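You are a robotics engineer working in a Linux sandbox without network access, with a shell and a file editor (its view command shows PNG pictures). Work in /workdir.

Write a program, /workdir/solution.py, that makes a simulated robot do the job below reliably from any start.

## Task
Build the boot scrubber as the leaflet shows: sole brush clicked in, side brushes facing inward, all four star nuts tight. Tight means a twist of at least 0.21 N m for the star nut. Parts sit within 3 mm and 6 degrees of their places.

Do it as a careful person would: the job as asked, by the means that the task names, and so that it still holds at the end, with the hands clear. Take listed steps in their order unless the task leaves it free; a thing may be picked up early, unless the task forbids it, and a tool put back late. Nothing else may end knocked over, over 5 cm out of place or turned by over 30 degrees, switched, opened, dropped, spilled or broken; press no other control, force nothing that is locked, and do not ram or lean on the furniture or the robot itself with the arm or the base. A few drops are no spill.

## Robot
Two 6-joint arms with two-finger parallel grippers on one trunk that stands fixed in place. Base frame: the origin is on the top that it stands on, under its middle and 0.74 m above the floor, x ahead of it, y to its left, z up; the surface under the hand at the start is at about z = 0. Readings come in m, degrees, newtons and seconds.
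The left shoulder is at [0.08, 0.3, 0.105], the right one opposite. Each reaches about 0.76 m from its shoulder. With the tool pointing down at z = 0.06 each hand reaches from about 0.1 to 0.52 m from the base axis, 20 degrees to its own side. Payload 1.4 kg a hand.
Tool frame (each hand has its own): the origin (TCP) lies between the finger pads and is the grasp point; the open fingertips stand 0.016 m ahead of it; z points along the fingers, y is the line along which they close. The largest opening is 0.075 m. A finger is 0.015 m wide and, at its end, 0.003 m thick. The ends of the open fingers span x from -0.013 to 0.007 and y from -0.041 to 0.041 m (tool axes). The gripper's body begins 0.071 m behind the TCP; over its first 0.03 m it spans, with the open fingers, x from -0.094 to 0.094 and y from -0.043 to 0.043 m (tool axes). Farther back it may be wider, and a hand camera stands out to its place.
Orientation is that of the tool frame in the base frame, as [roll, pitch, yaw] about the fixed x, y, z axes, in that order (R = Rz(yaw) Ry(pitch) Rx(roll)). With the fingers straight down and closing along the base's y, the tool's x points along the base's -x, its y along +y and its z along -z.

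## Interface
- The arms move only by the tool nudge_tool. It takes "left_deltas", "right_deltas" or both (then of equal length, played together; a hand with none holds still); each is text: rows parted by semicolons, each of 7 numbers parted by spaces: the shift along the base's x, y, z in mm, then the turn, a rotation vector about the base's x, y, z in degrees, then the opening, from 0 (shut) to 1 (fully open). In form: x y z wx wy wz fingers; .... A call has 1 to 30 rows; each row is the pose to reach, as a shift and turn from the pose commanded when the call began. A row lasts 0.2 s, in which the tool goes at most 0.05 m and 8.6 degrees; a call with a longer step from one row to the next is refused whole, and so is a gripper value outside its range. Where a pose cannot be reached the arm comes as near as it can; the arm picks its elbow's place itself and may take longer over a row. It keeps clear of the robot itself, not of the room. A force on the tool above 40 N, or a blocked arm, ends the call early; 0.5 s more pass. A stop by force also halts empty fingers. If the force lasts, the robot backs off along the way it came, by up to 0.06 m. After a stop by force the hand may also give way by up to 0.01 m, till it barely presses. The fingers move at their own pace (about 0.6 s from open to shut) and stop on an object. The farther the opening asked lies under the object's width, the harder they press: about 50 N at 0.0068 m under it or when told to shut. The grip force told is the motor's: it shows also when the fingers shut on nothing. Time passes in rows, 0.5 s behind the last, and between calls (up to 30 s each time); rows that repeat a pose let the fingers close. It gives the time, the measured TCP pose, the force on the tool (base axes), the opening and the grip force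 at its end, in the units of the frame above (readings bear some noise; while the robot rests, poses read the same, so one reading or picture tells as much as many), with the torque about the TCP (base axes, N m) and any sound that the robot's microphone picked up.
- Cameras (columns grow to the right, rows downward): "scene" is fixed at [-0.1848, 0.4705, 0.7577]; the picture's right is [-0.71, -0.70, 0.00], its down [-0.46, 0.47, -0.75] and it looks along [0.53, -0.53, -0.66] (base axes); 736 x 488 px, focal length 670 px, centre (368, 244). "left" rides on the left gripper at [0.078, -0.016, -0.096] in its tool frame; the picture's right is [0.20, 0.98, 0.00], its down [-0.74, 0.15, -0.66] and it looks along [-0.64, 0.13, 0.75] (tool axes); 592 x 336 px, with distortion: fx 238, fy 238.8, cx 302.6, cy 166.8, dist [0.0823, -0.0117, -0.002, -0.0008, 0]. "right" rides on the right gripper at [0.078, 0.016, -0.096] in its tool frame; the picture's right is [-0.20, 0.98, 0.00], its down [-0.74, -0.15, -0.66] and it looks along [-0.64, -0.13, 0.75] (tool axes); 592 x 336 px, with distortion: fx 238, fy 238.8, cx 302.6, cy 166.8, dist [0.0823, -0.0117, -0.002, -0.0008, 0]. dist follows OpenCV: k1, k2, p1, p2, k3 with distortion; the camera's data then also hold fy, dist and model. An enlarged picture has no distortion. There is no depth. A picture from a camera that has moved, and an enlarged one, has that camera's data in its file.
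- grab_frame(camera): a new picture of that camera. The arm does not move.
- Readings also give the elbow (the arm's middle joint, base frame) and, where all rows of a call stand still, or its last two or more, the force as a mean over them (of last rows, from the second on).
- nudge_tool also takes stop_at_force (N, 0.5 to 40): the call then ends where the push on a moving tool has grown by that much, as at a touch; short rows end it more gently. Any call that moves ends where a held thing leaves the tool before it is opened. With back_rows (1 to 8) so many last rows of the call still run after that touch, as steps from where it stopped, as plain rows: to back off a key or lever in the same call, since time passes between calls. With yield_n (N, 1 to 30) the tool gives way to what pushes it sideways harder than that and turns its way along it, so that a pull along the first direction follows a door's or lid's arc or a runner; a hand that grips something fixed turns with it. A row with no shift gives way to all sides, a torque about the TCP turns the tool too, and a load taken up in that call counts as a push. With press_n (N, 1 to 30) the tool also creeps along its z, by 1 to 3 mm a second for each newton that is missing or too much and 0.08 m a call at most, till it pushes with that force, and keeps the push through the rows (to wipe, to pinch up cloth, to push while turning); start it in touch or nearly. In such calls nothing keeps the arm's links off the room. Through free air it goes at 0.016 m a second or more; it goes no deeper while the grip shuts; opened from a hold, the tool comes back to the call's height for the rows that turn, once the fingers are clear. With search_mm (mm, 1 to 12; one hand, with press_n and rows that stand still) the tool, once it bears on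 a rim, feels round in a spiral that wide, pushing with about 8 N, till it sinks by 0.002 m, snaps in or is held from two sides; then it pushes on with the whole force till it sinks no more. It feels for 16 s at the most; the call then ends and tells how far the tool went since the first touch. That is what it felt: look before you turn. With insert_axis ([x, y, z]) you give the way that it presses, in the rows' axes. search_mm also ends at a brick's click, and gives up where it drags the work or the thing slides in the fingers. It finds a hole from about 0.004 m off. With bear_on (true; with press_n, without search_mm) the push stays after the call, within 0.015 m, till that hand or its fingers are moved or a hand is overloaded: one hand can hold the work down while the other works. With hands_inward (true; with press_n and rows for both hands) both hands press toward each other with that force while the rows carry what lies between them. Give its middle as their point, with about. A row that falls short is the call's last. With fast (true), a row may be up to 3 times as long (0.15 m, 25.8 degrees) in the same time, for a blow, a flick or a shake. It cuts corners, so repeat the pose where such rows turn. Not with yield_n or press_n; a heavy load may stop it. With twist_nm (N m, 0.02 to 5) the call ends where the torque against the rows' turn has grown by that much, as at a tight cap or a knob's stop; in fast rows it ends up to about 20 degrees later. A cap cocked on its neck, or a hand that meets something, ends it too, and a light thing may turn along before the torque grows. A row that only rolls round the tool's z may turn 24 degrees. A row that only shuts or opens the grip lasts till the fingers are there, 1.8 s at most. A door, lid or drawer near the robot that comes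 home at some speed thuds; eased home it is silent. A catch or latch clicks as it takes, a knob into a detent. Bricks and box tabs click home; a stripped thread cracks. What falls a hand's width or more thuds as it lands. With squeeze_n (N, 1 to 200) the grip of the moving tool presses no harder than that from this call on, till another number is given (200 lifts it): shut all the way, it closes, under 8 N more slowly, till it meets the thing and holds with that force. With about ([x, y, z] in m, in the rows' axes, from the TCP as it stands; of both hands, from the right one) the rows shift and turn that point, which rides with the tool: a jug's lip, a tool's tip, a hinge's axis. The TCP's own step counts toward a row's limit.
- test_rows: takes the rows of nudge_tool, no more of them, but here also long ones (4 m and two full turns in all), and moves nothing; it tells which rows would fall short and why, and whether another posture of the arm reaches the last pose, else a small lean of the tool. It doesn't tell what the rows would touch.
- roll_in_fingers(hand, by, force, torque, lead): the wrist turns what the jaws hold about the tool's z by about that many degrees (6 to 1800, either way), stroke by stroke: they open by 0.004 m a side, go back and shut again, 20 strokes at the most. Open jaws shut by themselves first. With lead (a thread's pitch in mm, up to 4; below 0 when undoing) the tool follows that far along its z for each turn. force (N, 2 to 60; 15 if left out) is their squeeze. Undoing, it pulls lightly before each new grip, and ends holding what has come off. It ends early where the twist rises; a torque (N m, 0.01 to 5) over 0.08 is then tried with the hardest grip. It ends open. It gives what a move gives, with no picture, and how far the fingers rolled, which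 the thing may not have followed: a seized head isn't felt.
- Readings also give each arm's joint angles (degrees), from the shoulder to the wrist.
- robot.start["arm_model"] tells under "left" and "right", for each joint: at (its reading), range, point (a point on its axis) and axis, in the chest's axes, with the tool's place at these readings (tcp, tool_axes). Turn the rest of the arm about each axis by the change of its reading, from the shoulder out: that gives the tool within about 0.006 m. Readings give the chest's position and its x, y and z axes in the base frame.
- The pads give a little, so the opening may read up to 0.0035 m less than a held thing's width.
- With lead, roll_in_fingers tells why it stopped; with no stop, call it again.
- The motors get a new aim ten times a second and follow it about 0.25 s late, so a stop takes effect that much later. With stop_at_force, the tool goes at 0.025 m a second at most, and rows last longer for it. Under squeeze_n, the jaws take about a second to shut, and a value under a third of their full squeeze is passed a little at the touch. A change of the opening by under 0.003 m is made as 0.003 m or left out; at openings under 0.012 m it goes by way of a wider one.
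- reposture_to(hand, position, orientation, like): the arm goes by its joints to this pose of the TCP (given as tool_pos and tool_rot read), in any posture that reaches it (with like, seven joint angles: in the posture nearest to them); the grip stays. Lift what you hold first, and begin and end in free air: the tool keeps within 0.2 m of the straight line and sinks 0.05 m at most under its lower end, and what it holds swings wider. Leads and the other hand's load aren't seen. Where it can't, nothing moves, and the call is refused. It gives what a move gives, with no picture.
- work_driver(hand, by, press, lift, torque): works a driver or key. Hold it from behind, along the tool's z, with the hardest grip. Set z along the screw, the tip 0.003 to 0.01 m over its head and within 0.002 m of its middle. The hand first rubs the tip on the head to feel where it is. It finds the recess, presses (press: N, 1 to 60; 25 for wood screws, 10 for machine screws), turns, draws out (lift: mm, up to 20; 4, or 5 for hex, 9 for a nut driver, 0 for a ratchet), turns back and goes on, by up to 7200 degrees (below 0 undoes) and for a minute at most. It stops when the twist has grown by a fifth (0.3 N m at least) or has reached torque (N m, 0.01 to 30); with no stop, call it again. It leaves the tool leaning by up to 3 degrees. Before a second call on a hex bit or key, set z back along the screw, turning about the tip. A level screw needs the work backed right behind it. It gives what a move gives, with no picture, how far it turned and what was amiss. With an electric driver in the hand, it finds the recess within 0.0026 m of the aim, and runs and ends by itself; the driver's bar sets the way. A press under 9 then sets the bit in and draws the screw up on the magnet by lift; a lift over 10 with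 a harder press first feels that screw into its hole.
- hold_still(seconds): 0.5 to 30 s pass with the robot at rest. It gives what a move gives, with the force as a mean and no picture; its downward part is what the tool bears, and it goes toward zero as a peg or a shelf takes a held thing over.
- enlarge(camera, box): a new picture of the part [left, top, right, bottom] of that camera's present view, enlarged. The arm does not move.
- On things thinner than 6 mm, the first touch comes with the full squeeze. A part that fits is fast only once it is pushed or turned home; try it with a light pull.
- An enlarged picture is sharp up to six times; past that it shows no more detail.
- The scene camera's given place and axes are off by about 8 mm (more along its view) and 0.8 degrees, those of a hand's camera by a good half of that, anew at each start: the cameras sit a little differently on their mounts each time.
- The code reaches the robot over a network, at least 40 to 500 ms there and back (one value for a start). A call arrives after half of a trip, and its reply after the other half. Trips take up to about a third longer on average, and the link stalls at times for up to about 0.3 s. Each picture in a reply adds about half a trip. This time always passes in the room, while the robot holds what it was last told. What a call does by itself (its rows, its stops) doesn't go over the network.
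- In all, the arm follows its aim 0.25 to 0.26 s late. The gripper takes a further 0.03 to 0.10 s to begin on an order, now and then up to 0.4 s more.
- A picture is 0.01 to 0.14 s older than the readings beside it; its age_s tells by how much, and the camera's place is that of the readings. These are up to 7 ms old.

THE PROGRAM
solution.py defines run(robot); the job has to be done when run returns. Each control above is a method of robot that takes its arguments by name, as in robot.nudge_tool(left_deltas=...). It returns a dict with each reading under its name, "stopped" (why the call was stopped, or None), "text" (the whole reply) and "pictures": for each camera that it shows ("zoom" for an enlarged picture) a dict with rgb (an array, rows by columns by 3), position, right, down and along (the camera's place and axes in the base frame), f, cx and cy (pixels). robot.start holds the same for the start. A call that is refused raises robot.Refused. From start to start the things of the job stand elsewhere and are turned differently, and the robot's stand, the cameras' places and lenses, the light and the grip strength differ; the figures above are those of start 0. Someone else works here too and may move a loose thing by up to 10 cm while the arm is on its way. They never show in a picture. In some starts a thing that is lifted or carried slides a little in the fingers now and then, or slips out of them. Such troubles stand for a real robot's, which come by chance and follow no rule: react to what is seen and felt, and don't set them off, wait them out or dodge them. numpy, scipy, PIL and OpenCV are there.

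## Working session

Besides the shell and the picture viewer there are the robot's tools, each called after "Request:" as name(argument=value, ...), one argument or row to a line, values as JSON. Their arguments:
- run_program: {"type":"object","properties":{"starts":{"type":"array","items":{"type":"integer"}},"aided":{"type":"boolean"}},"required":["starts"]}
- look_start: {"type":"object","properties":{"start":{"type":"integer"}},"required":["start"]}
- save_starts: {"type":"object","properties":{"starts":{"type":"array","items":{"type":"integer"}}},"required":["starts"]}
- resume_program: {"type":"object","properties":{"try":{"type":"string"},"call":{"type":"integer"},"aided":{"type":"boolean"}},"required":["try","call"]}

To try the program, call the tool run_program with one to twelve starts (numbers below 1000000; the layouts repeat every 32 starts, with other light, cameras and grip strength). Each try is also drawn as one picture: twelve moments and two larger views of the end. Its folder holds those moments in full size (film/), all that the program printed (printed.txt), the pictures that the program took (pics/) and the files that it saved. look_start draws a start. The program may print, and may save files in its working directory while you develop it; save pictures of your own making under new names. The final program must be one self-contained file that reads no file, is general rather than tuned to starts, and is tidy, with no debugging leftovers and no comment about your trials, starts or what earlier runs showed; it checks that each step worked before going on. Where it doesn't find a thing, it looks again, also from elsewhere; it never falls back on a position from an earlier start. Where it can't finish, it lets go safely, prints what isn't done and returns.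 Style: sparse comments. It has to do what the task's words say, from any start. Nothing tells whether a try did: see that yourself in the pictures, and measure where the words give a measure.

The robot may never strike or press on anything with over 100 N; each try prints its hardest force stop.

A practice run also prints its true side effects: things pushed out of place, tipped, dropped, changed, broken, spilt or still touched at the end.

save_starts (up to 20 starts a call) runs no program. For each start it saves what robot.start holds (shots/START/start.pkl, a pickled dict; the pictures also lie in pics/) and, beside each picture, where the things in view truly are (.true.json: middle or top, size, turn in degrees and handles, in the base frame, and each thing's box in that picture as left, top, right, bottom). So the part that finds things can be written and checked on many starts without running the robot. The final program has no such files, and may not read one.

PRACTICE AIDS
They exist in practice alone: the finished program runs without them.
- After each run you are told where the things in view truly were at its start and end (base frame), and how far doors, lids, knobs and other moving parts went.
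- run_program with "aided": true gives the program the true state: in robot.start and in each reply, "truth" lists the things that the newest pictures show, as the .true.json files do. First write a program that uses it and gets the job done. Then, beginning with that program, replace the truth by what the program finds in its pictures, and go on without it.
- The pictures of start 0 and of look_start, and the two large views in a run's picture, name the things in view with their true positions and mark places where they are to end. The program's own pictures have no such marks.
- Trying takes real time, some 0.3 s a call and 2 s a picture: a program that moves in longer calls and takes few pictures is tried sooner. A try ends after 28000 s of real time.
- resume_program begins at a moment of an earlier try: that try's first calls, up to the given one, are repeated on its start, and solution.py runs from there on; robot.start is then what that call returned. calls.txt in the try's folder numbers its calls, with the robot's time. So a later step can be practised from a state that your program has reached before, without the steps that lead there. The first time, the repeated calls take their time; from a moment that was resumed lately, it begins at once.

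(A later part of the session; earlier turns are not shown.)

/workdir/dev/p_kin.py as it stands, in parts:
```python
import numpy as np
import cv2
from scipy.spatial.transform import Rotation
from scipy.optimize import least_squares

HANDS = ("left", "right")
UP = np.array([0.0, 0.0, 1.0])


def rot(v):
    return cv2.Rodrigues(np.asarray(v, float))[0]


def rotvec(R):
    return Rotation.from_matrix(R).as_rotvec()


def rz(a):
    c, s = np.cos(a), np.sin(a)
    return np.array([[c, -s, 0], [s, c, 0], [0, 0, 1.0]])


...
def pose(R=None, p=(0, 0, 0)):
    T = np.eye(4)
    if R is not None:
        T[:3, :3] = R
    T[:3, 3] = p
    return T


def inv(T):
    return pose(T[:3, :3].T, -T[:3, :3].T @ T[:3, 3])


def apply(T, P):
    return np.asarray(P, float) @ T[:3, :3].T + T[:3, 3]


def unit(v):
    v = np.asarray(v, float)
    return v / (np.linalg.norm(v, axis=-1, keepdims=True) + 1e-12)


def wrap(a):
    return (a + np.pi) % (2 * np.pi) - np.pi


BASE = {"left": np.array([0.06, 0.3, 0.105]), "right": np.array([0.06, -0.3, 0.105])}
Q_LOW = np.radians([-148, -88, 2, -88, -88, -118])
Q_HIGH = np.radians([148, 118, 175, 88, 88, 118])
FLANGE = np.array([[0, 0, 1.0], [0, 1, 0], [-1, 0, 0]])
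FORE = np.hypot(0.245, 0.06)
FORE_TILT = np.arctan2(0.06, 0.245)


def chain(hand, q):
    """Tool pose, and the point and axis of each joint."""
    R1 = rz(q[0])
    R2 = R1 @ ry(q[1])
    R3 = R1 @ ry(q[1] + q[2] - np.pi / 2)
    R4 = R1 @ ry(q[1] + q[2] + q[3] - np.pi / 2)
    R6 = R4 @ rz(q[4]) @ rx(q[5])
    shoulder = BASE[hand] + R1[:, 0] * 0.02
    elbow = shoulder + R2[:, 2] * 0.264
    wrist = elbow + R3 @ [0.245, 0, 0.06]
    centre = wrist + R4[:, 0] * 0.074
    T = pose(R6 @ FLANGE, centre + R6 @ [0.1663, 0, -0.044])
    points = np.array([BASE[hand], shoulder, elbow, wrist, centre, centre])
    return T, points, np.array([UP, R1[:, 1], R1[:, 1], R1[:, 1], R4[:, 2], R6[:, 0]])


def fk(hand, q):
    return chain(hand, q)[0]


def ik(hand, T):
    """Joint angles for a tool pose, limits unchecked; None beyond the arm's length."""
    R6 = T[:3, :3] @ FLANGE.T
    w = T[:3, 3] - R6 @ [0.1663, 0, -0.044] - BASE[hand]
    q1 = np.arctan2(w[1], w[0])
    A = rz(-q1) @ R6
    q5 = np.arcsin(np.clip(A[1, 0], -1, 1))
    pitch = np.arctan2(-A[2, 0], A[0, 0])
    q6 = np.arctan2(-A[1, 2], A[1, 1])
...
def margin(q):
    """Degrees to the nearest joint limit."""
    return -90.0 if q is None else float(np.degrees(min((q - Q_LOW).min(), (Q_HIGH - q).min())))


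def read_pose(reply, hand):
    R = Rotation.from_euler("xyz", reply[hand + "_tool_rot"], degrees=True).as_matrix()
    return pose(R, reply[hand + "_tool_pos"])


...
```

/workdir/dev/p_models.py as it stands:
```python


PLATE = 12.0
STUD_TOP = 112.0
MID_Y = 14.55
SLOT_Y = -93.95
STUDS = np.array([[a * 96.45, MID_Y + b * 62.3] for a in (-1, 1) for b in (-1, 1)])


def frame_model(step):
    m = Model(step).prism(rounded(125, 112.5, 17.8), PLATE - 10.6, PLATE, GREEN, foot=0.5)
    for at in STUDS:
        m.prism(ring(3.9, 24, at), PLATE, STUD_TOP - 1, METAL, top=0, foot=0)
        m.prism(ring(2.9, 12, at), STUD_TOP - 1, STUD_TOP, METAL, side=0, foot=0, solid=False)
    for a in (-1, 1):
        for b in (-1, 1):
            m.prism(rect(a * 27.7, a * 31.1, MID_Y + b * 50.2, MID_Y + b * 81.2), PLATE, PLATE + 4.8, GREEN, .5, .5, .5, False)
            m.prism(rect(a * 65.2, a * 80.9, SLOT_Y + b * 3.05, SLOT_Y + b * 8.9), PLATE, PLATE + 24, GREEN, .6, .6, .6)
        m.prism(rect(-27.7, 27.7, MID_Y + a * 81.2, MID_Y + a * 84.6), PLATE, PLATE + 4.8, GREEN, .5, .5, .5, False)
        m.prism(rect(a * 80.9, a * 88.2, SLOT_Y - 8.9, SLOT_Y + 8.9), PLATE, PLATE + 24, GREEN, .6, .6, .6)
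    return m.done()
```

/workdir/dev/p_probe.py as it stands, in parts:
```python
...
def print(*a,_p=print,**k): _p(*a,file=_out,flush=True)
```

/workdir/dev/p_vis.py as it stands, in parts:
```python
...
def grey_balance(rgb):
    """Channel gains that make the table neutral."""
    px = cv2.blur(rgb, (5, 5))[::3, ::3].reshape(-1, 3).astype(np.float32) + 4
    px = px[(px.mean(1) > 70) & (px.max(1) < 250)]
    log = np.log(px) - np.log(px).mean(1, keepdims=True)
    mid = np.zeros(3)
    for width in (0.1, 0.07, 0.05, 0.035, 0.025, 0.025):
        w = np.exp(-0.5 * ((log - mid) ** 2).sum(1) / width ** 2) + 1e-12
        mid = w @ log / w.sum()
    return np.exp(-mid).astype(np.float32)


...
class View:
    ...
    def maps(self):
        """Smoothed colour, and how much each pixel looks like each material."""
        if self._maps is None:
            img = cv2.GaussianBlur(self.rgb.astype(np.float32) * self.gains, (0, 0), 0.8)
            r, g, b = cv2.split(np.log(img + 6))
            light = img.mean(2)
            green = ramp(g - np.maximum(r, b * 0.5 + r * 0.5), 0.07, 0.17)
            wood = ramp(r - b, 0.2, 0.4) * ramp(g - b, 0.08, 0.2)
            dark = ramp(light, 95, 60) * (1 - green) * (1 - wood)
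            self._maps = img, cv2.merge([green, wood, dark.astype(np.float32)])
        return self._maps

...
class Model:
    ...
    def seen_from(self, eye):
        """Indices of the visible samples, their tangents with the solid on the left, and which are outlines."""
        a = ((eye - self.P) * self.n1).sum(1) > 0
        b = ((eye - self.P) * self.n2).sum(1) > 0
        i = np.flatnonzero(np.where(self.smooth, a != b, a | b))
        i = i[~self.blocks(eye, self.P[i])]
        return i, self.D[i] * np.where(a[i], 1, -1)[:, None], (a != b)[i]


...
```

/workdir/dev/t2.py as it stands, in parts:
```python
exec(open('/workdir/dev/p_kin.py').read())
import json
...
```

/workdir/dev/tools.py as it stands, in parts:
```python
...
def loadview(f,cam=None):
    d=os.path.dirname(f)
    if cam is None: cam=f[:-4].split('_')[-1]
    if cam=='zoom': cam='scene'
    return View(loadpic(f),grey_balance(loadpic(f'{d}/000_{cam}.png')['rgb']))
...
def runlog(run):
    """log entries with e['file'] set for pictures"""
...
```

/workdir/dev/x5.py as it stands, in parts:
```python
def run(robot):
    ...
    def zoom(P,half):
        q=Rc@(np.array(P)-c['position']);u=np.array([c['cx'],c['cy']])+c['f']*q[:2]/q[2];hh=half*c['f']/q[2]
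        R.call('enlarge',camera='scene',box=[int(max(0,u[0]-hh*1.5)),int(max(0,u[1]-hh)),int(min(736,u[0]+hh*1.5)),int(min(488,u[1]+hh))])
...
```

```bash
cd /workdir
mkdir -p src; 
python3 - <<'E'
k=open('/workdir/dev/p_kin.py').read()
k=k.replace('''import numpy as np
import cv2
from scipy.spatial.transform import Rotation
from scipy.optimize import least_squares
''','''"""Builds the boot scrubber: sole brush, scraper bar, spacer sleeves, side brushes, star nuts."""
import cv2
import numpy as np
from scipy.spatial import ConvexHull
from scipy.spatial.transform import Rotation
''')
k=k.replace('''def wrap(a):
    return (a + np.pi) % (2 * np.pi) - np.pi
''','''def wrap(a):
    return (a + np.pi) % (2 * np.pi) - np.pi


def ramp(x, a, b):
    return np.clip((x - a) / (b - a), 0, 1)


def twist(x):
    return pose(rot(x[3:6]), x[:3])


def untwist(T):
    return np.r_[T[:3, 3], rotvec(T[:3, :3])]


def shifted(T, d):
    return pose(T[:3, :3], T[:3, 3] + d)


def backed(T, d):
    return shifted(T, -d * T[:3, 2])


def between(A, B, u):
    return pose(rot(u * rotvec(B[:3, :3] @ A[:3, :3].T)) @ A[:3, :3], A[:3, 3] + u * (B[:3, 3] - A[:3, 3]))


def apart(A, B):
    """Distance and angle between two poses."""
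    cos = (np.sum(A[:3, :3] * B[:3, :3]) - 1) / 2
    return np.linalg.norm(A[:3, 3] - B[:3, 3]), np.arccos(np.clip(cos, -1, 1))


def yaw_of(T):
    return np.arctan2(T[1, 0] - T[0, 1], T[0, 0] + T[1, 1])


# ---------------------------------------------------------------- arm geometry
''')
k=k.replace('UP = np.array([0.0, 0.0, 1.0])\n','UP = np.array([0.0, 0.0, 1.0])\nDEG = np.pi / 180\n')
k=k.replace('''

BASE =''','''
BASE =''')
open('/workdir/src/a_kin.py','w').write(k)
E
cat > src/b_vis.py <<'E'


# ---------------------------------------------------------------- pictures and shapes

GREEN, WOOD, DARK, METAL, HOLE = range(5)


def sample(img, uv):
    flat = np.ascontiguousarray(uv.reshape(-1, 2), np.float32)
    grid = np.pad(flat, ((0, -len(flat) % 512), (0, 0))).reshape(-1, 512, 2)
    out = cv2.remap(img, grid, None, cv2.INTER_LINEAR, borderMode=cv2.BORDER_REPLICATE)
    return out.reshape(-1, *img.shape[2:])[:len(flat)].reshape(uv.shape[:-1] + img.shape[2:])


def grey_balance(rgb):
    """Channel gains that make the table neutral."""
    px = cv2.blur(rgb, (5, 5))[::3, ::3].reshape(-1, 3).astype(np.float32) + 4
    px = px[(px.mean(1) > 70) & (px.max(1) < 250)]
    log = np.log(px) - np.log(px).mean(1, keepdims=True)
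    mid = np.zeros(3)
    for width in (0.1, 0.07, 0.05, 0.035, 0.025, 0.025):
        w = np.exp(-0.5 * ((log - mid) ** 2).sum(1) / width ** 2) + 1e-12
        mid = w @ log / w.sum()
    return np.exp(-mid).astype(np.float32)


class View:
    """A picture with its lens; T is the camera's pose, hides are shapes (with poses) in the way."""

    def __init__(self, pic, gains):
        axes = np.array([pic["right"], pic["down"], pic["along"]], float).T
        u, _, vt = np.linalg.svd(axes)
        self.T = pose(u @ vt, pic["position"])
        self.f = np.array([pic["f"], pic.get("fy", pic["f"])], float)
        self.c = np.array([pic["cx"], pic["cy"]], float) - 0.5
        self.dist = np.array(pic["dist"], float) if "dist" in pic else None
        self.rgb, self.gains = pic["rgb"], gains
        self.size = np.array(self.rgb.shape[1::-1])
        self.hides = []
        self._maps = None

    def maps(self):
        """Smoothed colour, and how much each pixel looks like each material."""
        if self._maps is None:
            img = cv2.GaussianBlur(self.rgb.astype(np.float32) * self.gains, (0, 0), 0.8)
            r, g, b = cv2.split(np.log(img + 6))
            light = img.mean(2)
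            green = ramp(g - np.maximum(r, b * 0.5 + r * 0.5), 0.07, 0.17)
            wood = ramp(r - b, 0.2, 0.4) * ramp(g - b, 0.08, 0.2)
            dark = ramp(light, 95, 60) * (1 - green) * (1 - wood)
            self._maps = img, cv2.merge([green, wood, dark.astype(np.float32)])
        return self._maps

    def pixels(self, Pc):
        xy = Pc[..., :2] / np.maximum(Pc[..., 2:], 1e-4)
        if self.dist is not None:
            k1, k2, p1, p2, k3 = self.dist
            x, y = xy[..., 0], xy[..., 1]
            r2 = np.minimum(x * x + y * y, 3.0)
            k = 1 + r2 * (k1 + r2 * (k2 + r2 * k3))
            xy = np.stack([x * k + 2 * p1 * x * y + p2 * (r2 + 2 * x * x),
                           y * k + p1 * (r2 + 2 * y * y) + 2 * p2 * x * y], -1)
        return xy * self.f + self.c

    def project(self, P):
        return self.pixels(apply(inv(self.T), P))

    def rays(self, uv):
        xy = (np.asarray(uv, float) - self.c) / self.f
        if self.dist is not None:
            xy = cv2.undistortPoints(xy.reshape(-1, 1, 2), np.eye(3), self.dist).reshape(xy.shape)
        return np.concatenate([xy, np.ones_like(xy[..., :1])], -1) @ self.T[:3, :3].T

    def on_plane(self, uv, z):
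        d = self.rays(uv)
        return self.T[:3, 3] + d * ((z - self.T[2, 3]) / np.minimum(d[..., 2:], -1e-3))

    def inside(self, uv, border=3):
        return ((uv > border) & (uv < self.size - 1 - border)).all(-1)


def ring(r, n=40, centre=(0, 0)):
    a = np.arange(n) * 2 * np.pi / n
    return np.c_[np.cos(a), np.sin(a)] * np.reshape(r, (-1, 1)) + centre


def rect(x0, x1, y0, y1):
    (x0, x1), (y0, y1) = sorted((x0, x1)), sorted((y0, y1))
    return np.array([[x0, y0], [x1, y0], [x1, y1], [x0, y1]], float)


def rounded(hx, hy, r):
    a = np.linspace(0, np.pi / 2, 9)
    return np.vstack([np.c_[np.cos(a + k * np.pi / 2), np.sin(a + k * np.pi / 2)] * r + [sx * (hx - r), sy * (hy - r)]
                      for k, (sx, sy) in enumerate(((1, 1), (-1, 1), (-1, -1), (1, -1)))])


class Shape:
    """Edge samples and convex solids of a thing; the builders take mm."""

    def __init__(self, step=3.0):
        self.step = step
        self.rows, self.solids, self.hulls = [], [], []

    def edge(self, a, b, n1, n2, smooth, stuff, weight):
        n = max(1, round(np.linalg.norm(b - a) / self.step))
        for u in (np.arange(n) + 0.5) / n if weight else ():
            self.rows.append([*(a + (b - a) * u) / 1000, *unit(b - a), *n1, *n2, smooth, stuff, weight])

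    def solid(self, points, shrink=0.3):
        points = np.array(points, float) / 1000
        planes = ConvexHull(points).equations
        planes = planes[np.unique(planes.round(5), axis=0, return_index=True)[1]]
        self.solids.append((planes, shrink / 1000))
        self.hulls.append(points)
        return self

    def prism(self, poly, z0, z1, stuff, top=1.0, side=1.0, foot=1.0, shrink=0.3):
        nxt = np.roll(poly, -1, 0)
        normals = np.c_[unit((nxt - poly)[:, ::-1] * [1, -1]), np.zeros(len(poly))]
        for i, (a, b, n) in enumerate(zip(poly, nxt, normals)):
            self.edge(np.r_[a, z1], np.r_[b, z1], UP, n, 0, stuff, top)
            self.edge(np.r_[b, z0], np.r_[a, z0], -UP, n, 0, stuff, foot)
            self.edge(np.r_[a, z0], np.r_[a, z1], normals[i - 1], n, len(poly) > 8, stuff, side)
        hull = poly[np.unique((poly @ ring(1, 16).T + 1e-6 * poly @ ring(1, 16)[:, ::-1].T).argmax(0))]
        hull = poly if len(poly) <= 8 else hull
        return self.solid([[*p, z] for p in hull for z in (z0, z1)], shrink)

    def bore(self, centre, r, z, facing=1, weight=1.5):
        poly = ring(r, 20, centre)[::facing]
        for a, b in zip(poly, np.roll(poly, -1, 0)):
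            self.edge(np.r_[a, z], np.r_[b, z], UP * facing, np.zeros(3), 0, HOLE, weight)
        return self

    def done(self):
        rows = np.array(self.rows).reshape(-1, 15)
        self.P, self.D, self.n1, self.n2 = (rows[:, i:i + 3] for i in (0, 3, 6, 9))
        self.smooth, self.stuff, self.weight = rows[:, 12] > 0, rows[:, 13].astype(int), rows[:, 14]
        self.corners = np.vstack(self.hulls)
        self.low, self.high = self.corners.min(0), self.corners.max(0)
        self.middle = (self.low + self.high) / 2
        self.boxes = np.array([[h.min(0), h.max(0)] for h in self.hulls])
        return self

    def gap(self, P, r, within=0.03):
        """The least distance to balls (P, r) in this shape's frame, told up to within."""
        near = (np.maximum(self.low - P, P - self.high).max(1) - r) < within
        P, r, least = P[near], r[near], within
        for (planes, _), (low, high) in zip(self.solids, self.boxes) if len(P) else ():
            boxed = np.linalg.norm(np.maximum(np.maximum(low - P, P - high), 0), axis=1)
            near = boxed - r < least
            if near.any():
                d = (P[near] @ planes[:, :3].T + planes[:, 3]).max(1)
                least = min(least, (np.where(d > 0, np.maximum(d, boxed[near]), d) - r[near]).min())
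        return least

    def blocks(self, eye, P, grow=0.0):
        """Which of the points P this shape hides from eye (both in its own frame)."""
        hit = np.zeros(len(P), bool)
        for planes, shrink in self.solids:
            at = planes[:, :3] @ eye + planes[:, 3] + shrink - grow
            slope = (P - eye) @ planes[:, :3].T
            t = -at / np.where(np.abs(slope) < 1e-12, 1e-12, slope)
            enter = np.where(slope < 0, t, 0).max(1)
            leave = np.where(slope >= 0, t, 1).min(1)
            hit |= np.maximum(enter, 0) < np.minimum(leave, 1)
        return hit

    def seen_from(self, eye):
        """Indices of the visible samples, their tangents with the solid on the left, and which are outlines."""
        a = ((eye - self.P) * self.n1).sum(1) > 0
        b = ((eye - self.P) * self.n2).sum(1) > 0
        i = np.flatnonzero(np.where(self.smooth, a != b, a | b))
        i = i[~self.blocks(eye, self.P[i])]
        return i, self.D[i] * np.where(a[i], 1, -1)[:, None], (a != b)[i]


def hidden(view, P, hides):
    out = np.zeros(len(P), bool)
    for shape, T in hides:
        G = inv(T)
        eye, middle = apply(G, view.T[:3, 3]), shape.middle
        Q = apply(G, P)
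        d = unit(Q - eye)
        close = np.linalg.norm(np.cross(middle - eye, d), axis=1) < np.linalg.norm(shape.high - middle) + 0.003
        close &= ~out
        if close.any():
            out[close] = shape.blocks(eye, Q[close])
    return out


def edge_profiles(view, shape, T, reach, hides=()):
    """Edge strength along the normals of a shape at pose T."""
    M = inv(view.T) @ T
    i, D, outline = shape.seen_from(inv(M)[:3, 3])
    Pc = apply(M, shape.P[i])
    uv = view.pixels(Pc)
    keep = (Pc[:, 2] > 0.02) & view.inside(uv)
    keep[keep] = ~hidden(view, apply(T, shape.P[i[keep]]), [*view.hides, *hides])
    i, D, outline, Pc, uv = i[keep], D[keep], outline[keep], Pc[keep], uv[keep]
    if not len(i):
        return None
    along = unit(view.pixels(Pc + 1e-4 * D @ M[:3, :3].T) - uv)
    out = along[:, ::-1] * [-1, 1]
    img, stuffs = view.maps()
    at = uv[:, None] + out[:, None] * np.arange(-reach - 4, reach + 5)[:, None]
    colour = sum(sample(img, at + along[:, None] * s) for s in (-1.5, 0, 1.5)) / 3
    grad = (colour[:, 4:-2] - colour[:, 2:-4]) / (colour[:, 3:-3].mean(2, keepdims=True) * 0.5 + 60)
    sharp = np.sqrt((grad ** 2).sum(2) + 3 * ((grad - grad.mean(2, keepdims=True)) ** 2).sum(2))
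    stuff = shape.stuff[i]
    like = np.take_along_axis(sample(stuffs, at), np.minimum(stuff, DARK)[:, None, None], 2)[..., 0]
    inner, outer = like[:, :-6], like[:, 6:]
    trust = np.where(outline[:, None], inner * (1 - 0.6 * outer), 0.6 * inner * outer)
    trust[stuff == METAL] = 0.8
    trust[stuff == HOLE] = grad[stuff == HOLE].mean(2) > 0
    trust *= view.inside(at[:, 3:-3], 1)
    return dict(i=i, uv=uv, out=out, sharp=sharp, trust=trust)


def match_edges(view, shape, T, reach, hides=()):
    """For each visible sample of the shape, the nearest convincing edge."""
    e = edge_profiles(view, shape, T, reach, hides)
    if e is None:
        return None
    s = e["sharp"]
    mid = s[:, 1:-1]
    offsets = np.arange(-reach, reach + 1)
    worth = mid / (mid + 0.12) * ramp(mid, 0.025, 0.07) * e["trust"][:, 1:-1] * (mid >= s[:, :-2]) * (mid > s[:, 2:])
    k = (worth * np.exp(-0.7 * (offsets / reach) ** 2)).argmax(1)
    n = np.arange(len(k))
    a, b, c = s[n, k], s[n, k + 1], s[n, k + 2]
    shift = offsets[k] + np.clip(0.5 * (a - c) / np.minimum(a - 2 * b + c, -1e-6), -0.5, 0.5)
    return dict(P=shape.P[e["i"]], uv=e["uv"] + e["out"] * shift[:, None], out=e["out"],
                worth=worth[n, k], weight=shape.weight[e["i"]])


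class Fit:
    """Fits a shape's pose to the edges in some views, from a guess T with the given spread (in its own frame).

    reaches are the search ranges in metres, round by round. support is the share of edges that were found.
    """

    def __init__(self, views, shape, T, spread, reaches, hides=(), start=None):
        spread = np.asarray(spread, float)
        prior = np.linalg.inv(spread) if spread.ndim == 2 else np.diag(spread ** -2)
        x = np.zeros(6) if start is None else np.array(start, float)
        self.T, self.x, self.info, self.support, self.count = T @ twist(x), x, np.zeros((6, 6)), 0.0, 0
        for reach in reaches:
            parts = [p for p in (self.rows(v, shape, reach, hides) for v in views) if p is not None]
            if not parts:
                self.support = 0.0
                break
            r, J, scale, weight, worth = (np.concatenate(c) for c in zip(*parts))
            dx = np.zeros(6)
            for shrink in (2.0, 1.4, 1.0, 0.8, 0.7, 0.7):
                w = weight * worth / (1 + ((r + J @ dx) / (scale * shrink)) ** 2) ** 2 / (1.5 * scale) ** 2
                self.info = (J.T * w) @ J
                dx = -np.linalg.solve(prior + self.info, prior @ self.x + (J.T * w) @ r)
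            self.T = self.T @ twist(dx)
            self.x = untwist(inv(T) @ self.T)
            near = np.exp(-0.5 * ((r + J @ dx) / np.maximum(scale, 1.2)) ** 2)
            self.support = float((weight * ramp(worth, 0, 0.3) * near).sum() / (weight.sum() + 10))
            self.count = len(r)
        self.cov = np.linalg.inv(prior + self.info)

    def rows(self, view, shape, reach, hides):
        M = inv(view.T) @ self.T
        depth = max(np.linalg.norm(apply(M, shape.middle)), 0.08)
        px = int(np.clip(reach * view.f[0] / depth, 3, 60))
        m = match_edges(view, shape, self.T, px, hides)
        if m is None:
            return None
        moved = np.array([apply(M @ twist(d), m["P"]) for d in np.vstack([np.zeros(6), np.eye(6) * 1e-5])])
        r = ((view.pixels(moved) - m["uv"]) * m["out"]).sum(2)
        return r[0], (r[1:] - r[0]).T / 1e-5, np.full(len(r[0]), max(0.35 * px, 0.9)), m["weight"], m["worth"]
E
cat > src/c_parts.py <<'E'


# ---------------------------------------------------------------- the parts (mm)

PLATE, STUD_TOP, MID_Y, SLOT_Y = 15.0, 115.0, 14.5, -93.5
STUDS = [(a * 96.0, MID_Y + b * 62.0) for a in (-1, 1) for b in (-1, 1)]


def frame_shape():
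    s = Shape(4).prism(rounded(124.45, 112.0, 17.7), PLATE - 10.6, PLATE, GREEN, foot=0.5)
    for at in STUDS:
        s.prism(ring(3.9, 24, at), PLATE, STUD_TOP - 1.3, METAL, top=0, foot=0)
        s.prism(ring(2.9, 12, at), STUD_TOP - 1.3, STUD_TOP - 0.3, METAL, side=0, foot=0)
    for a in (-1, 1):
        for b in (-1, 1):
            s.prism(rect(a * 27.6, a * 31, MID_Y + b * 50, MID_Y + b * 80.7), PLATE, PLATE + 4.8, GREEN, .5, .5, .5)
            s.prism(rect(a * 65, a * 80.5, SLOT_Y + b * 3, SLOT_Y + b * 8.9), PLATE, PLATE + 24, GREEN, .6, .6, .6)
        s.prism(rect(-27.6, 27.6, MID_Y + a * 80.7, MID_Y + a * 84.2), PLATE, PLATE + 4.8, GREEN, .5, .5, .5)
        s.prism(rect(a * 80.5, a * 87.8, SLOT_Y - 8.9, SLOT_Y + 8.9), PLATE, PLATE + 24, GREEN, .6, .6, .6)
    return s.done()


def sole_shape():
    s = Shape().prism(rect(-27, 27, -80, 80), 0, 17.5, WOOD)
    return s.prism(rect(-23, 23, -60, 60), 17.5, 46, DARK, 0, 0, 0, shrink=-1.5).done()


def side_shape():
    s = Shape().prism(rect(-26, -2, -88, 88), 0, 44, WOOD).prism(rect(-2, 26, -80, 80), 3, 41, WOOD, 0, 0, 0)
    for y in (-62, 62):
        s.bore((-14, y), 4.8, 44).bore((-14, y), 4.8, 0, -1)
    return s.done()


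def stand_shape():
    s = Shape().prism(rect(-65, 65, -30, 30), 0, 8.5, WOOD)
    for a in (-1, 1):
        for b in (-1, 1):
            s.prism(rect(a * 40, a * 60, b * 3.6, b * 16), 8.5, 24.5, WOOD)
    return s.done()


def nut_shape():
    a = np.arange(56) * 2 * np.pi / 56
    star = ring(13.67 + 1.76 * np.cos(7 * a) + 0.27 * np.cos(14 * a), 56)
    s = Shape(1.5).prism(star, 5.5, 17.5, DARK, shrink=2.5).prism(ring(9.2, 24), 0, 5.5, DARK, top=0)
    return s.bore((0, 0), 4.1, 17.5).done()


def board_shape():
    s = Shape(5).prism(rect(-210, 210, -27.5, 27.5), 0, 8.5, WOOD)
    for k in range(8):
        s.prism(ring(3.45, 12, ((k - 3.5) * 50, 0)), 8.5, 19.5, WOOD)
    return s.done()


SHAPES = {
    "frame": frame_shape(),
    "sole brush": sole_shape(),
    "scraper bar": Shape().prism(rect(-80, 80, -2.5, 2.5), 0, 45, METAL).done(),
    "sleeve": Shape(1.5).prism(ring(9.0), 0, 38, METAL).bore((0, 0), 4.4, 38).bore((0, 0), 4.4, 0, -1).done(),
    "side brush": side_shape(),
    "nut": nut_shape(),
    "stand": stand_shape(),
    "board": board_shape(),
    "leaflet": Shape().solid([[x, y, z] for x in (-210, 210) for y, z in ((0, 0), (193, 0), (134, 265))]).done(),
    "wall": Shape().prism(rect(-1500, 1500, 0, 300), 0, 1500, WOOD, 0, 0, 0).done(),
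}


def fixtures():
    """The robot's own mounts and its camera pole."""
    s = Shape().prism(ring(48, 12), 0, 35, METAL, 0, 0, 0)
    s.solid([[x + dx, y, z] for x, y in ring(30, 8) for dx, z in ((0, 30), (-160, 543))])
    for y in (-300, 300):
        s.prism(ring(50, 12, (60, y)), 0, 150, METAL, 0, 0, 0).prism(rect(20, 100, y - 100, y + 100), 0, 8, METAL, 0, 0, 0)
    return s.done()


def finger_shape(side):
    """One finger in the tool's frame when shut, a little larger than life."""
    cuts = ((18, -14, 7, 4), (-46, -60, 7, 29), (-70, -95, 7, 29))
    return Shape().solid([[x, side * y, z] for z, x0, x1, t in cuts for x in (x0, x1) for y in (0, t)], -1).done()


def finger_balls():
    balls = []
    for z in (13.5, 8, 2, -5, -13, -22, -32, -43, -56):
        r = max(np.interp(-z, [-16, 0, 48], [3, 7, 27]) / 2, 2.5)
        back = np.interp(-z, [-16, 9, 26, 39, 49], [-13, -28, -48, -68, -95])
        balls += [[x, r - 0.5, z, r] for x in np.linspace(back + r, 7 - r, int((7 - back) / (1.6 * r)) + 1)]
    return np.array(balls) / 1000


def filled(shape):
    """Balls that roughly fill a shape's bounding box."""
    size = shape.high - shape.low
    r = min(size.min() / 2, 0.009)
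    axes = [np.linspace(a + r, b - r, int((b - a - 2 * r) / 0.016) + 2) for a, b in zip(shape.low, shape.high)]
    P = np.unique(np.stack(np.meshgrid(*axes), -1).reshape(-1, 3).round(5), axis=0)
    return np.c_[P, np.full(len(P), r)]


FIXTURES = fixtures()
FINGERS = {side: finger_shape(side) for side in (-1, 1)}
FINGER_BALLS = finger_balls()
PALM = Shape().prism(rect(-95, 8, -60, 60), -190, -60, DARK, 0, 0, 0).done()
PALM_BALLS = np.array([[x, y, -80, 19] for x in (-76, -45, -14) for y in (-36, -12, 12, 36)]
                      + [[-44, 0, z, r] for z, r in ((-112, 34), (-145, 38), (-175, 42))]
                      + [[x, 0, -120 + (x + 14) * 0.26, 10] for x in (0, 18, 36, 54)]) / 1000
BALLS = {kind: filled(shape) for kind, shape in SHAPES.items() if kind not in ("wall", "leaflet", "frame")}
E
```

```text
(no output)
```

```bash
cd /workdir; cat > dev/t12.py <<'E'
exec(open('/workdir/dev/tools.py').read())
np.set_printoptions(precision=4)
for run in('008_start3','008_start10','008_start21'):
  L=runlog(run)
  for h in HANDS:
    X=[];D=[]
    for e in L:
        if e['name']=='grab_frame' and e['args']['camera']==h:
            v=loadview(e['file']);T=read_pose(e['state'],h);x=inv(T)@v.T;X.append(np.r_[x[:3,3]*1000,np.degrees(rotvec(x[:3,:3]))])
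            q=np.radians(np.array(e['state'][h+'_joint angles']));D.append(np.degrees(ik(h,T))-np.degrees(q[[0,1,3,4,5,6]])*[1,1,1,1,1,1])
    X=np.array(X);print(run,h,X.mean(0),X.std(0))
print(e['reply'].keys(),[x for x in L if x['name']=='grab_frame'][0]['reply'])
s=pickle.load(open('shots/3/start.pkl','rb'))
print(s['arm_model'])
E
python3 dev/t12.py
```

```text
008_start3 left [ 77.873  -16.5584 -96.2478 -34.3082 -27.9652  74.8017] [0.5882 0.2325 0.2743 0.0767 0.0393 0.0379]
008_start3 right [ 78.2053  15.4322 -96.894  -29.4562 -36.3278  96.8823] [0.4625 0.434  0.1405 0.0408 0.0444 0.03  ]
008_start10 left [ 78.4361 -15.7531 -96.3353 -34.3423 -27.9401  74.6416] [0.8861 0.3801 0.1931 0.0345 0.0422 0.0468]
008_start10 right [ 78.4824  16.6789 -97.7682 -29.5592 -36.2082  96.8125] [0.3992 0.4333 0.1921 0.0402 0.0483 0.0276]
008_start21 left [ 77.8034 -16.7903 -96.2738 -34.3079 -27.9453  74.692 ] [0.7719 0.4336 0.1947 0.0609 0.0605 0.0309]
008_start21 right [ 78.0825  15.2615 -97.0684 -29.562  -36.2741  96.8394] [0.6145 0.7163 0.2084 0.0574 0.0801 0.0457]
dict_keys(['stopped', 'text', 'time_s', 'left_tool_pos', 'left_tool_rot', 'left_ft_force', 'left_ft_torque', 'left_gripper_width', 'left_finger_force', 'left_joint angles', 'left_elbow', 'right_tool_pos', 'right_tool_rot', 'right_ft_force', 'right_ft_torque', 'right_gripper_width', 'right_finger_force', 'right_joint angles', 'right_elbow', "right joints allow a turn about the tool's z of", 'chest position', 'chest axes', 'truth', 'pics']) {'stopped': None, 'text': 'taken', 'taken': '', 'truth': [{'name': 'scrubber frame', 'centre': [0.233, 0.059, 0.058], 'size': [0.25, 0.225, 0.115], 'yaw': -4.0, 'tilt': 0, 'foot_top_z': [0.0, 0.115]}, {'name': 'side brush', 'centre': [0.248, 0.437, 0.022], 'size': [0.052, 0.176, 0.044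], 'yaw': -90.0, 'tilt': 1, 'foot_top_z': [0.0, 0.044]}, {'name': 'side brush', 'centre': [0.21, -0.27, 0.022], 'size': [0.052, 0.176, 0.044], 'yaw': -179.0, 'tilt': 1, 'foot_top_z': [0.0, 0.044]}, {'name': 'scraper bar', 'centre': [0.454, 0.281, 0.031], 'size': [0.16, 0.005, 0.045], 'yaw': -117.0, 'tilt': 0, 'foot_top_z': [0.009, 0.054]}, {'name': 'spacer sleeve', 'centre': [0.129, -0.106, 0.019], 'size': [0.018, 0.018, 0.038], 'yaw': 42.0, 'tilt': 0, 'foot_top_z': [0.0, 0.038]}, {'name': 'spacer sleeve', 'centre': [0.501, -0.051, 0.019], 'size': [0.018, 0.018, 0.038], 'yaw': -32.0, 'tilt': 0, 'foot_top_z': [0.0, 0.038]}, {'name': 'spacer sleeve', 'centre': [0.287, -0.222, 0.019], 'size': [0.018, 0.018, 0.038], 'yaw': -57.0, 'tilt': 0, 'foot_top_z': [0.0, 0.038]}, {'name': 'spacer sleeve', 'centre': [0.425, -0.127, 0.028], 'size': [0.018, 0.018, 0.038], 'yaw': 115.0, 'tilt': 0, 'foot_top_z': [0.009, 0.047]}, {'name': 'sole brush', 'centre': [0.277, 0.282, 0.023], 'size': [0.054, 0.16, 0.046], 'yaw': -71.0, 'tilt': 0, 'foot_top_z': [0.0, 0.046]}, {'name': 'star nut', 'centre': [0.481, 0.158, 0.009], 'size': [0.03, 0.03, 0.018], 'yaw': 111.0, 'tilt': 0, 'foot_top_z': [0.0, 0.018]}, {'name': 'star nut', 'centre': [0.299, -0.147, 0.009], 'size': [0.03, 0.03, 0.018], 'yaw': 141.0, 'tilt': 0, 'foot_top_z': [0.0, 0.018]}, {'name': 'star nut', 'centre': [0.375, -0.243, 0.009], 'size': [0.03, 0.03, 0.018], 'yaw': -20.0, 'tilt': 0, 'foot_top_z': [0.0, 0.018]}, {'name': 'star nut', 'centre': [0.545, -0.265, 0.009], 'size': [0.03, 0.03, 0.018], 'yaw': -11.0, 'tilt': 0, 'foot_top_z': [0.0, 0.018]}, {'name': 'long peg board', 'centre': [0.443, -0.109, 0.01], 'size': [0.42, 0.055, 0.02], 'yaw': -90.0, 'tilt': 0, 'foot_top_z': [0.0, 0.02]}, {'name': 'slotted stand', 'centre': [0.454, 0.281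, 0.013], 'size': [0.13, 0.06, 0.025], 'yaw': -117.0, 'tilt': 0, 'foot_top_z': [0.0, 0.025]}, {'name': 'leaflet', 'centre': [0.637, 0.06, 0.133], 'size': [0.42, 0.193, 0.265], 'yaw': -88.0, 'tilt': 0, 'foot_top_z': [0.0, 0.265]}], 'pics': {'left': {'position': array([0.1324, 0.0516, 0.2598]), 'right': array([-0.6369,  0.7544, -0.1589]), 'down': array([0.5061, 0.5646, 0.6519]), 'along': array([ 0.5816,  0.3348, -0.7414]), 'f': 238.0, 'cx': 302.6, 'cy': 166.8, 'fy': 238.8, 'dist': array([ 0.0823, -0.0117, -0.002 , -0.0008,  0.    ]), 'model': 'radial', 'age_s': 0.052}}}
{'left': {'at': [0.56, 25.19, 0.0, 74.43, 80.89, 89.34, 0.72], 'range': [[-148.0, 173.0], [-88.0, 118.0], [0.0, 0.0], [2.0, 175.0], [-88.0, 88.0], [2.0, 178.0], [-118.0, 118.0]], 'point': [[0.06, 0.3, -0.0409], [0.08, 0.2998, 0.0], [0.08, 0.2998, 0.0], [0.1924, 0.2987, 0.2389], [0.4439, 0.2963, 0.2571], [0.4828, 0.2959, 0.1828], [0.443, 0.2959, 0.1478]], 'axis': [[0.0, 0.0, -1.0], [0.0097, 1.0, 0.0], [0.0, 0.0, 0.0], [0.0097, 1.0, 0.0], [0.0097, 1.0, 0.0], [0.9999, -0.0097, -0.009], [0.0091, 0.0115, 0.9999]], 'slides': [False, False, False, False, False, False, False], 'tcp': [0.3978, 0.2943, 0.0172], 'tool_axes': [[-1.0, -0.0028, 0.0091], [-0.0029, 0.9999, -0.0114], [-0.0091, -0.0115, -0.9999]]}, 'right': {'at': [0.44, 25.86, 0.0, 72.4, 83.61, 89.23, 0.5], 'range': [[-148.0, 173.0], [-88.0, 118.0], [0.0, 0.0], [2.0, 175.0], [-88.0, 88.0], [2.0, 178.0], [-118.0, 118.0]], 'point': [[0.06, -0.3, -0.0409], [0.08, -0.2998, 0.0], [0.08, -0.2998, 0.0], [0.1951, -0.2989, 0.2376], [0.4462, -0.297, 0.2618], [0.4833, -0.2967, 0.1865], [0.4426, -0.2966, 0.1525]], 'axis': [[0.0, 0.0, 1.0], [-0.0077, 1.0, 0.0], [0.0, 0.0, 0.0], [-0.0077, 1.0, 0.0], [-0.0077, 1.0, 0.0], [-0.9994, -0.0077, 0.0327], [-0.0328, 0.0131, -0.9994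]], 'slides': [False, False, False, False, False, False, False], 'tcp': [0.3943, -0.2948, 0.0231], 'tool_axes': [[-0.9995, 0.001, 0.0328], [0.0015, 0.9999, 0.0131], [-0.0328, 0.0131, -0.9994]]}}
```

```bash
cd /workdir; cat > src/d_cal.py <<'E'


# ---------------------------------------------------------------- calibration

PLAY = np.radians([-0.13, -0.04, 0, -0.03, -0.07, -0.07])
SLOP = np.radians([0.06, 0.04, 0.04, 0.07, 0.07, 0.07])


def adjoint(T):
    R, (x, y, z) = T[:3, :3], T[:3, 3]
    return np.block([[R, np.array([[0, -z, y], [z, 0, -x], [-y, x, 0]]) @ R], [np.zeros((3, 3)), R]])


def levers(q):
    fore = FORE * np.cos(q[1] + q[2] - np.pi / 2 - FORE_TILT)
    return np.array([0.264 * np.sin(q[1]) + 0.75 * fore, fore])


class Calibration:
    """The frame's place and the errors of the cameras and arms, from sightings of the frame.

    Each arm has joint offsets (6), a base shift (3), a camera mount error (6) and sag (2).
    """

    SLOT = {"scene": 3, "left": 9, "right": 26}

    def __init__(self, start):
        self.scene = View(start["pictures"]["scene"], 1).T
        self.mount = {h: inv(read_pose(start, h)) @ View(start["pictures"][h], 1).T for h in HANDS}
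        arm = np.r_[np.radians([0.8, 0.8, 0.8, 4, 1.5, 4]), [0.011] * 3, [0.003] * 3, [0.5 * DEG] * 3, 0.012, 0.017]
        self.cov = np.diag(np.r_[0.05, 0.05, 0.2, 0.006, 0.006, 0.012, [0.6 * DEG] * 3, arm, arm] ** 2)
        self.x = np.zeros(43)
        self.x[[24, 25, 41, 42]] = 0.017, 0.03, 0.017, 0.03
        self.sightings = []
        self.settle()

    def settle(self):
        """Folds the sightings so far into the prior."""
        self.mean, self.prior, self.sightings = self.x.copy(), np.linalg.inv(self.cov), []

    def loosen(self, spread, place=None):
        """Allows for the frame having shifted."""
        if place is not None:
            self.x[:3] = *place[:2, 3], yaw_of(place)
        self.cov[:3, :3] += np.diag([spread, spread, spread * 8]) ** 2
        self.settle()

    def frame(self):
        return pose(rz(self.x[2]), [*self.x[:2], 0])

    def errors(self, hand):
        return self.x[self.SLOT[hand]:][:17]

    def true_joints(self, hand, q):
        p = self.errors(hand)
        return q + p[:6] + np.r_[0, p[15:] * levers(q), 0, 0, 0]

    def tool(self, hand, q):
        return shifted(fk(hand, self.true_joints(hand, q)), self.errors(hand)[6:9])

    def joints(self, hand, T):
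        """The readings at which the tool truly is at T."""
        q = ik(hand, shifted(T, -self.errors(hand)[6:9]))
        return None if q is None else 2 * q - self.true_joints(hand, q)

    def eye(self, hand):
        return self.mount[hand] @ twist(self.errors(hand)[9:15])

    def camera(self, name, q=None):
        """A camera's pose, how it moves with the parameters, and its unexplained spread (twists in the room)."""
        J, k = np.zeros((6, 43)), self.SLOT[name]
        if name == "scene":
            C = self.scene @ twist(self.x[3:9])
            J[:, 3:9] = adjoint(C)
            return C, J, np.zeros((6, 6))
        T, points, axes = chain(name, self.true_joints(name, q))
        shift = self.errors(name)[6:9]
        C = shifted(T, shift) @ self.eye(name)
        joints = np.c_[np.cross(points + shift, axes), axes].T
        J[:, k:k + 17] = np.c_[joints, np.eye(6)[:, :3], adjoint(C), joints[:, 1:3] * levers(q)]
        return C, J, joints * SLOP ** 2 @ joints.T

    def frame_in_view(self, name, q):
        """The frame's pose in a camera, how it moves with the parameters and its unexplained spread."""
        C, J, slop = self.camera(name, q)
        F = self.frame()
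        A = adjoint(inv(F))
        J = -A @ J
        J[:2, :2], J[5, 2] = F[:2, :2].T, 1
        return inv(C) @ F, J, A @ slop @ A.T + np.diag([0.00015] * 3 + [0.0007] * 3) ** 2

    def spread(self, name, q):
        _, J, noise = self.frame_in_view(name, q)
        return J @ self.cov @ J.T + noise

    def add(self, name, q, M, info):
        self.sightings.append((name, q, M, np.linalg.inv(info + np.eye(6) * 25)))
        for softness in (400, 100, 40, 25):
            H, g = self.prior.copy(), self.prior @ (self.x - self.mean)
            for name, q, M, cov in self.sightings:
                expected, J, noise = self.frame_in_view(name, q)
                r, W = untwist(inv(M) @ expected), np.linalg.inv(cov + noise)
                if softness < 400 or M is not self.sightings[-1][2]:
                    W = W / (1 + r @ W @ r / softness)
                H += J.T @ W @ J
                g += J.T @ W @ r
            self.cov = np.linalg.inv(H)
            self.x = self.x - self.cov @ g
E
cat > src/e_arm.py <<'E'


# ---------------------------------------------------------------- moving an arm

STIFFNESS = np.array([80.0, 80, 80, 10, 10, 10])
FRICTION = np.radians([0.25, 0.55, 0.45, 0.45, 0.55, 0.3])
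SHAKE = np.radians([0.6, 1, -1, 1, 1, 0.7])
OPEN = 0.075


class Failed(Exception):
    """A step did not work out."""


class Arm:
    """One arm. Its q are joint readings, its poses are true poses in the room."""

    def __init__(self, robot, hand, cal):
        self.robot, self.hand, self.cal = robot, hand, cal
        self.side = 1 if hand == "left" else -1
        self.held, self.in_hand = None, None
        self.read(robot.start)
        self.resync()
        self.opening = min(self.width, OPEN)

    def read(self, reply):
        self.reply, self.reading = reply, read_pose(reply, self.hand)
        self.q = ik(self.hand, self.reading)
        self.width = reply[self.hand + "_gripper_width"]
        self.force = np.array(reply[self.hand + "_ft_force"])
        return reply

    def resync(self):
        """Takes the measured pose for the commanded one."""
        self.aim = self.q.copy()
        self.sent = fk(self.hand, self.aim + self.lean_into(self.aim))

    def tool(self):
        return self.cal.tool(self.hand, self.q)

    def aimed(self):
        return self.cal.tool(self.hand, self.aim)

    def joints(self, T):
        q = self.cal.joints(self.hand, T)
        if margin(q) < -1:
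            raise Failed("the %s arm can't reach there" % self.hand)
        return q

    def lean_into(self, q, force=(0, 0, 0), torque=(0, 0, 0), at=(0, 0, 0)):
        """How far past q to command, so as to bear the load and exert this force (at a point of the tool)."""
        T, points, axes = chain(self.hand, q)
        moment = np.cross(apply(T, at) - points, force) + torque
        if self.held is not None:
            middle = apply(T @ self.in_hand, self.held.shape.middle)
            moment = moment + np.cross(middle - points, UP * WEIGHT[self.held.kind])
        return (moment * axes).sum(1) / STIFFNESS

    def play(self, aims, extra=0.0, **options):
        """Runs through joint aims, one a row; extra is added to the commands."""
        extra = np.broadcast_to(extra, (len(aims), 6))
        for k in range(0, len(aims), 30):
            rows = []
            for q, more in zip(aims[k:k + 30], extra[k:]):
                T = fk(self.hand, np.clip(q + self.lean_into(q) + more, Q_LOW, Q_HIGH))
                rows.append([*(T[:3, 3] - self.sent[:3, 3]) * 1000, *rotvec(T[:3, :3] @ self.sent[:3, :3].T) / DEG,
                             self.opening / OPEN])
            text = ";".join(" ".join("%.3f" % v for v in row) for row in rows)
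            try:
                reply = self.read(self.robot.nudge_tool(**{self.hand + "_deltas": text}, **options))
            except self.robot.Refused as why:
                raise Failed(str(why))
            self.sent, self.aim = T, q
            if reply["stopped"]:
                self.resync()
                raise Failed(reply["stopped"])
        return reply

    def sweep(self, path):
        """Follows straight lines in joint space."""
        step = 0.03 if self.held else 0.04
        aims, q0 = [], self.aim
        for q1 in path:
            n = 1
            while True:
                leg = q0 + (q1 - q0) * np.linspace(0, 1, n + 1)[:, None]
                poses = [fk(self.hand, q) for q in leg]
                longest = max(max(d / step, a / (7 * DEG)) for d, a in map(apart, poses, poses[1:]))
                if longest <= 1:
                    break
                n = int(n * longest) + 1
            aims += list(leg[1:])
            q0 = q1
        return self.play([(self.aim + aims[0]) / 2] + aims + aims[-1:])

    def line(self, T, step):
        A = self.aimed()
        d, a = apart(A, T)
        n = int(max(d / step, a / (step * 5))) + 1
        return np.array([self.joints(between(A, T, u)) for u in np.linspace(0, 1, n + 1)[1:]])

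    def glide(self, T, step=0.004, **options):
        """Goes straight to T, leading each joint by its friction."""
        aims = self.line(T, step)
        lead = FRICTION * np.tanh((aims[-1] - self.aim) / (0.4 * DEG))
        return self.play([*aims, aims[-1], aims[-1]], [lead] * (len(aims) + 1) + [lead * 0.5], **options)

    def settle(self, T=None, within=0.0012):
        """Shakes the joints free of their friction, so that the tool comes to rest at T."""
        q = self.aim if T is None else self.joints(T)
        size = np.r_[np.linspace(1.5, 0.4, 12) * (-1) ** np.arange(12), 0]
        for _ in range(3):
            lead = list(self.line(T, 0.012)) if T is not None and np.abs(q - self.aim).max() > DEG else []
            self.play(lead + [q] * 13, np.r_[np.zeros(len(lead)), size][:, None] * SHAKE)
            d, a = apart(self.tool(), self.aimed())
            if d < within and a < 0.6 * DEG:
                return
            if d > 0.002 or a > 0.6 * DEG:
                self.resync()

    def grip(self, opening, **options):
        self.opening = float(np.clip(opening, 0, OPEN))
        self.read(self.robot.nudge_tool(**{self.hand + "_deltas": "0 0 0 0 0 0 %.3f" % (self.opening / OPEN)}, **options))

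    def balls(self, q, opening=None, held=True):
        """Balls (middles, radii) that cover the arm and what it holds."""
        T, points, _ = chain(self.hand, self.cal.true_joints(self.hand, q))
        shift = self.cal.errors(self.hand)[6:9]
        half = (self.width if opening is None else opening) / 2
        finger = FINGER_BALLS + [0, half, 0, 0]
        local = [finger, finger * [1, -1, 1, 1], PALM_BALLS, [[0.078, -0.016 * self.side, -0.096, 0.021]]]
        if held and self.held is not None:
            own = BALLS[self.held.kind]
            local.append(np.c_[apply(self.in_hand, own[:, :3]), own[:, 3]])
        local = np.vstack(local)
        u = np.linspace(0, 1, 6)[:, None]
        links = np.vstack([points[3] + (points[2] - points[3]) * u, points[2] + (points[1] - points[2]) * u[1:4]])
        return np.vstack([apply(T, local[:, :3]), links]) + shift, np.r_[local[:, 3], [0.045] * 9]

    def shapes(self, T):
        """The gripper's solids with the tool at T."""
        return [(PALM, T)] + [(FINGERS[s], T @ pose(None, [0, s * self.width / 2, 0])) for s in (-1, 1)]
E
```

```text
(no output)
```

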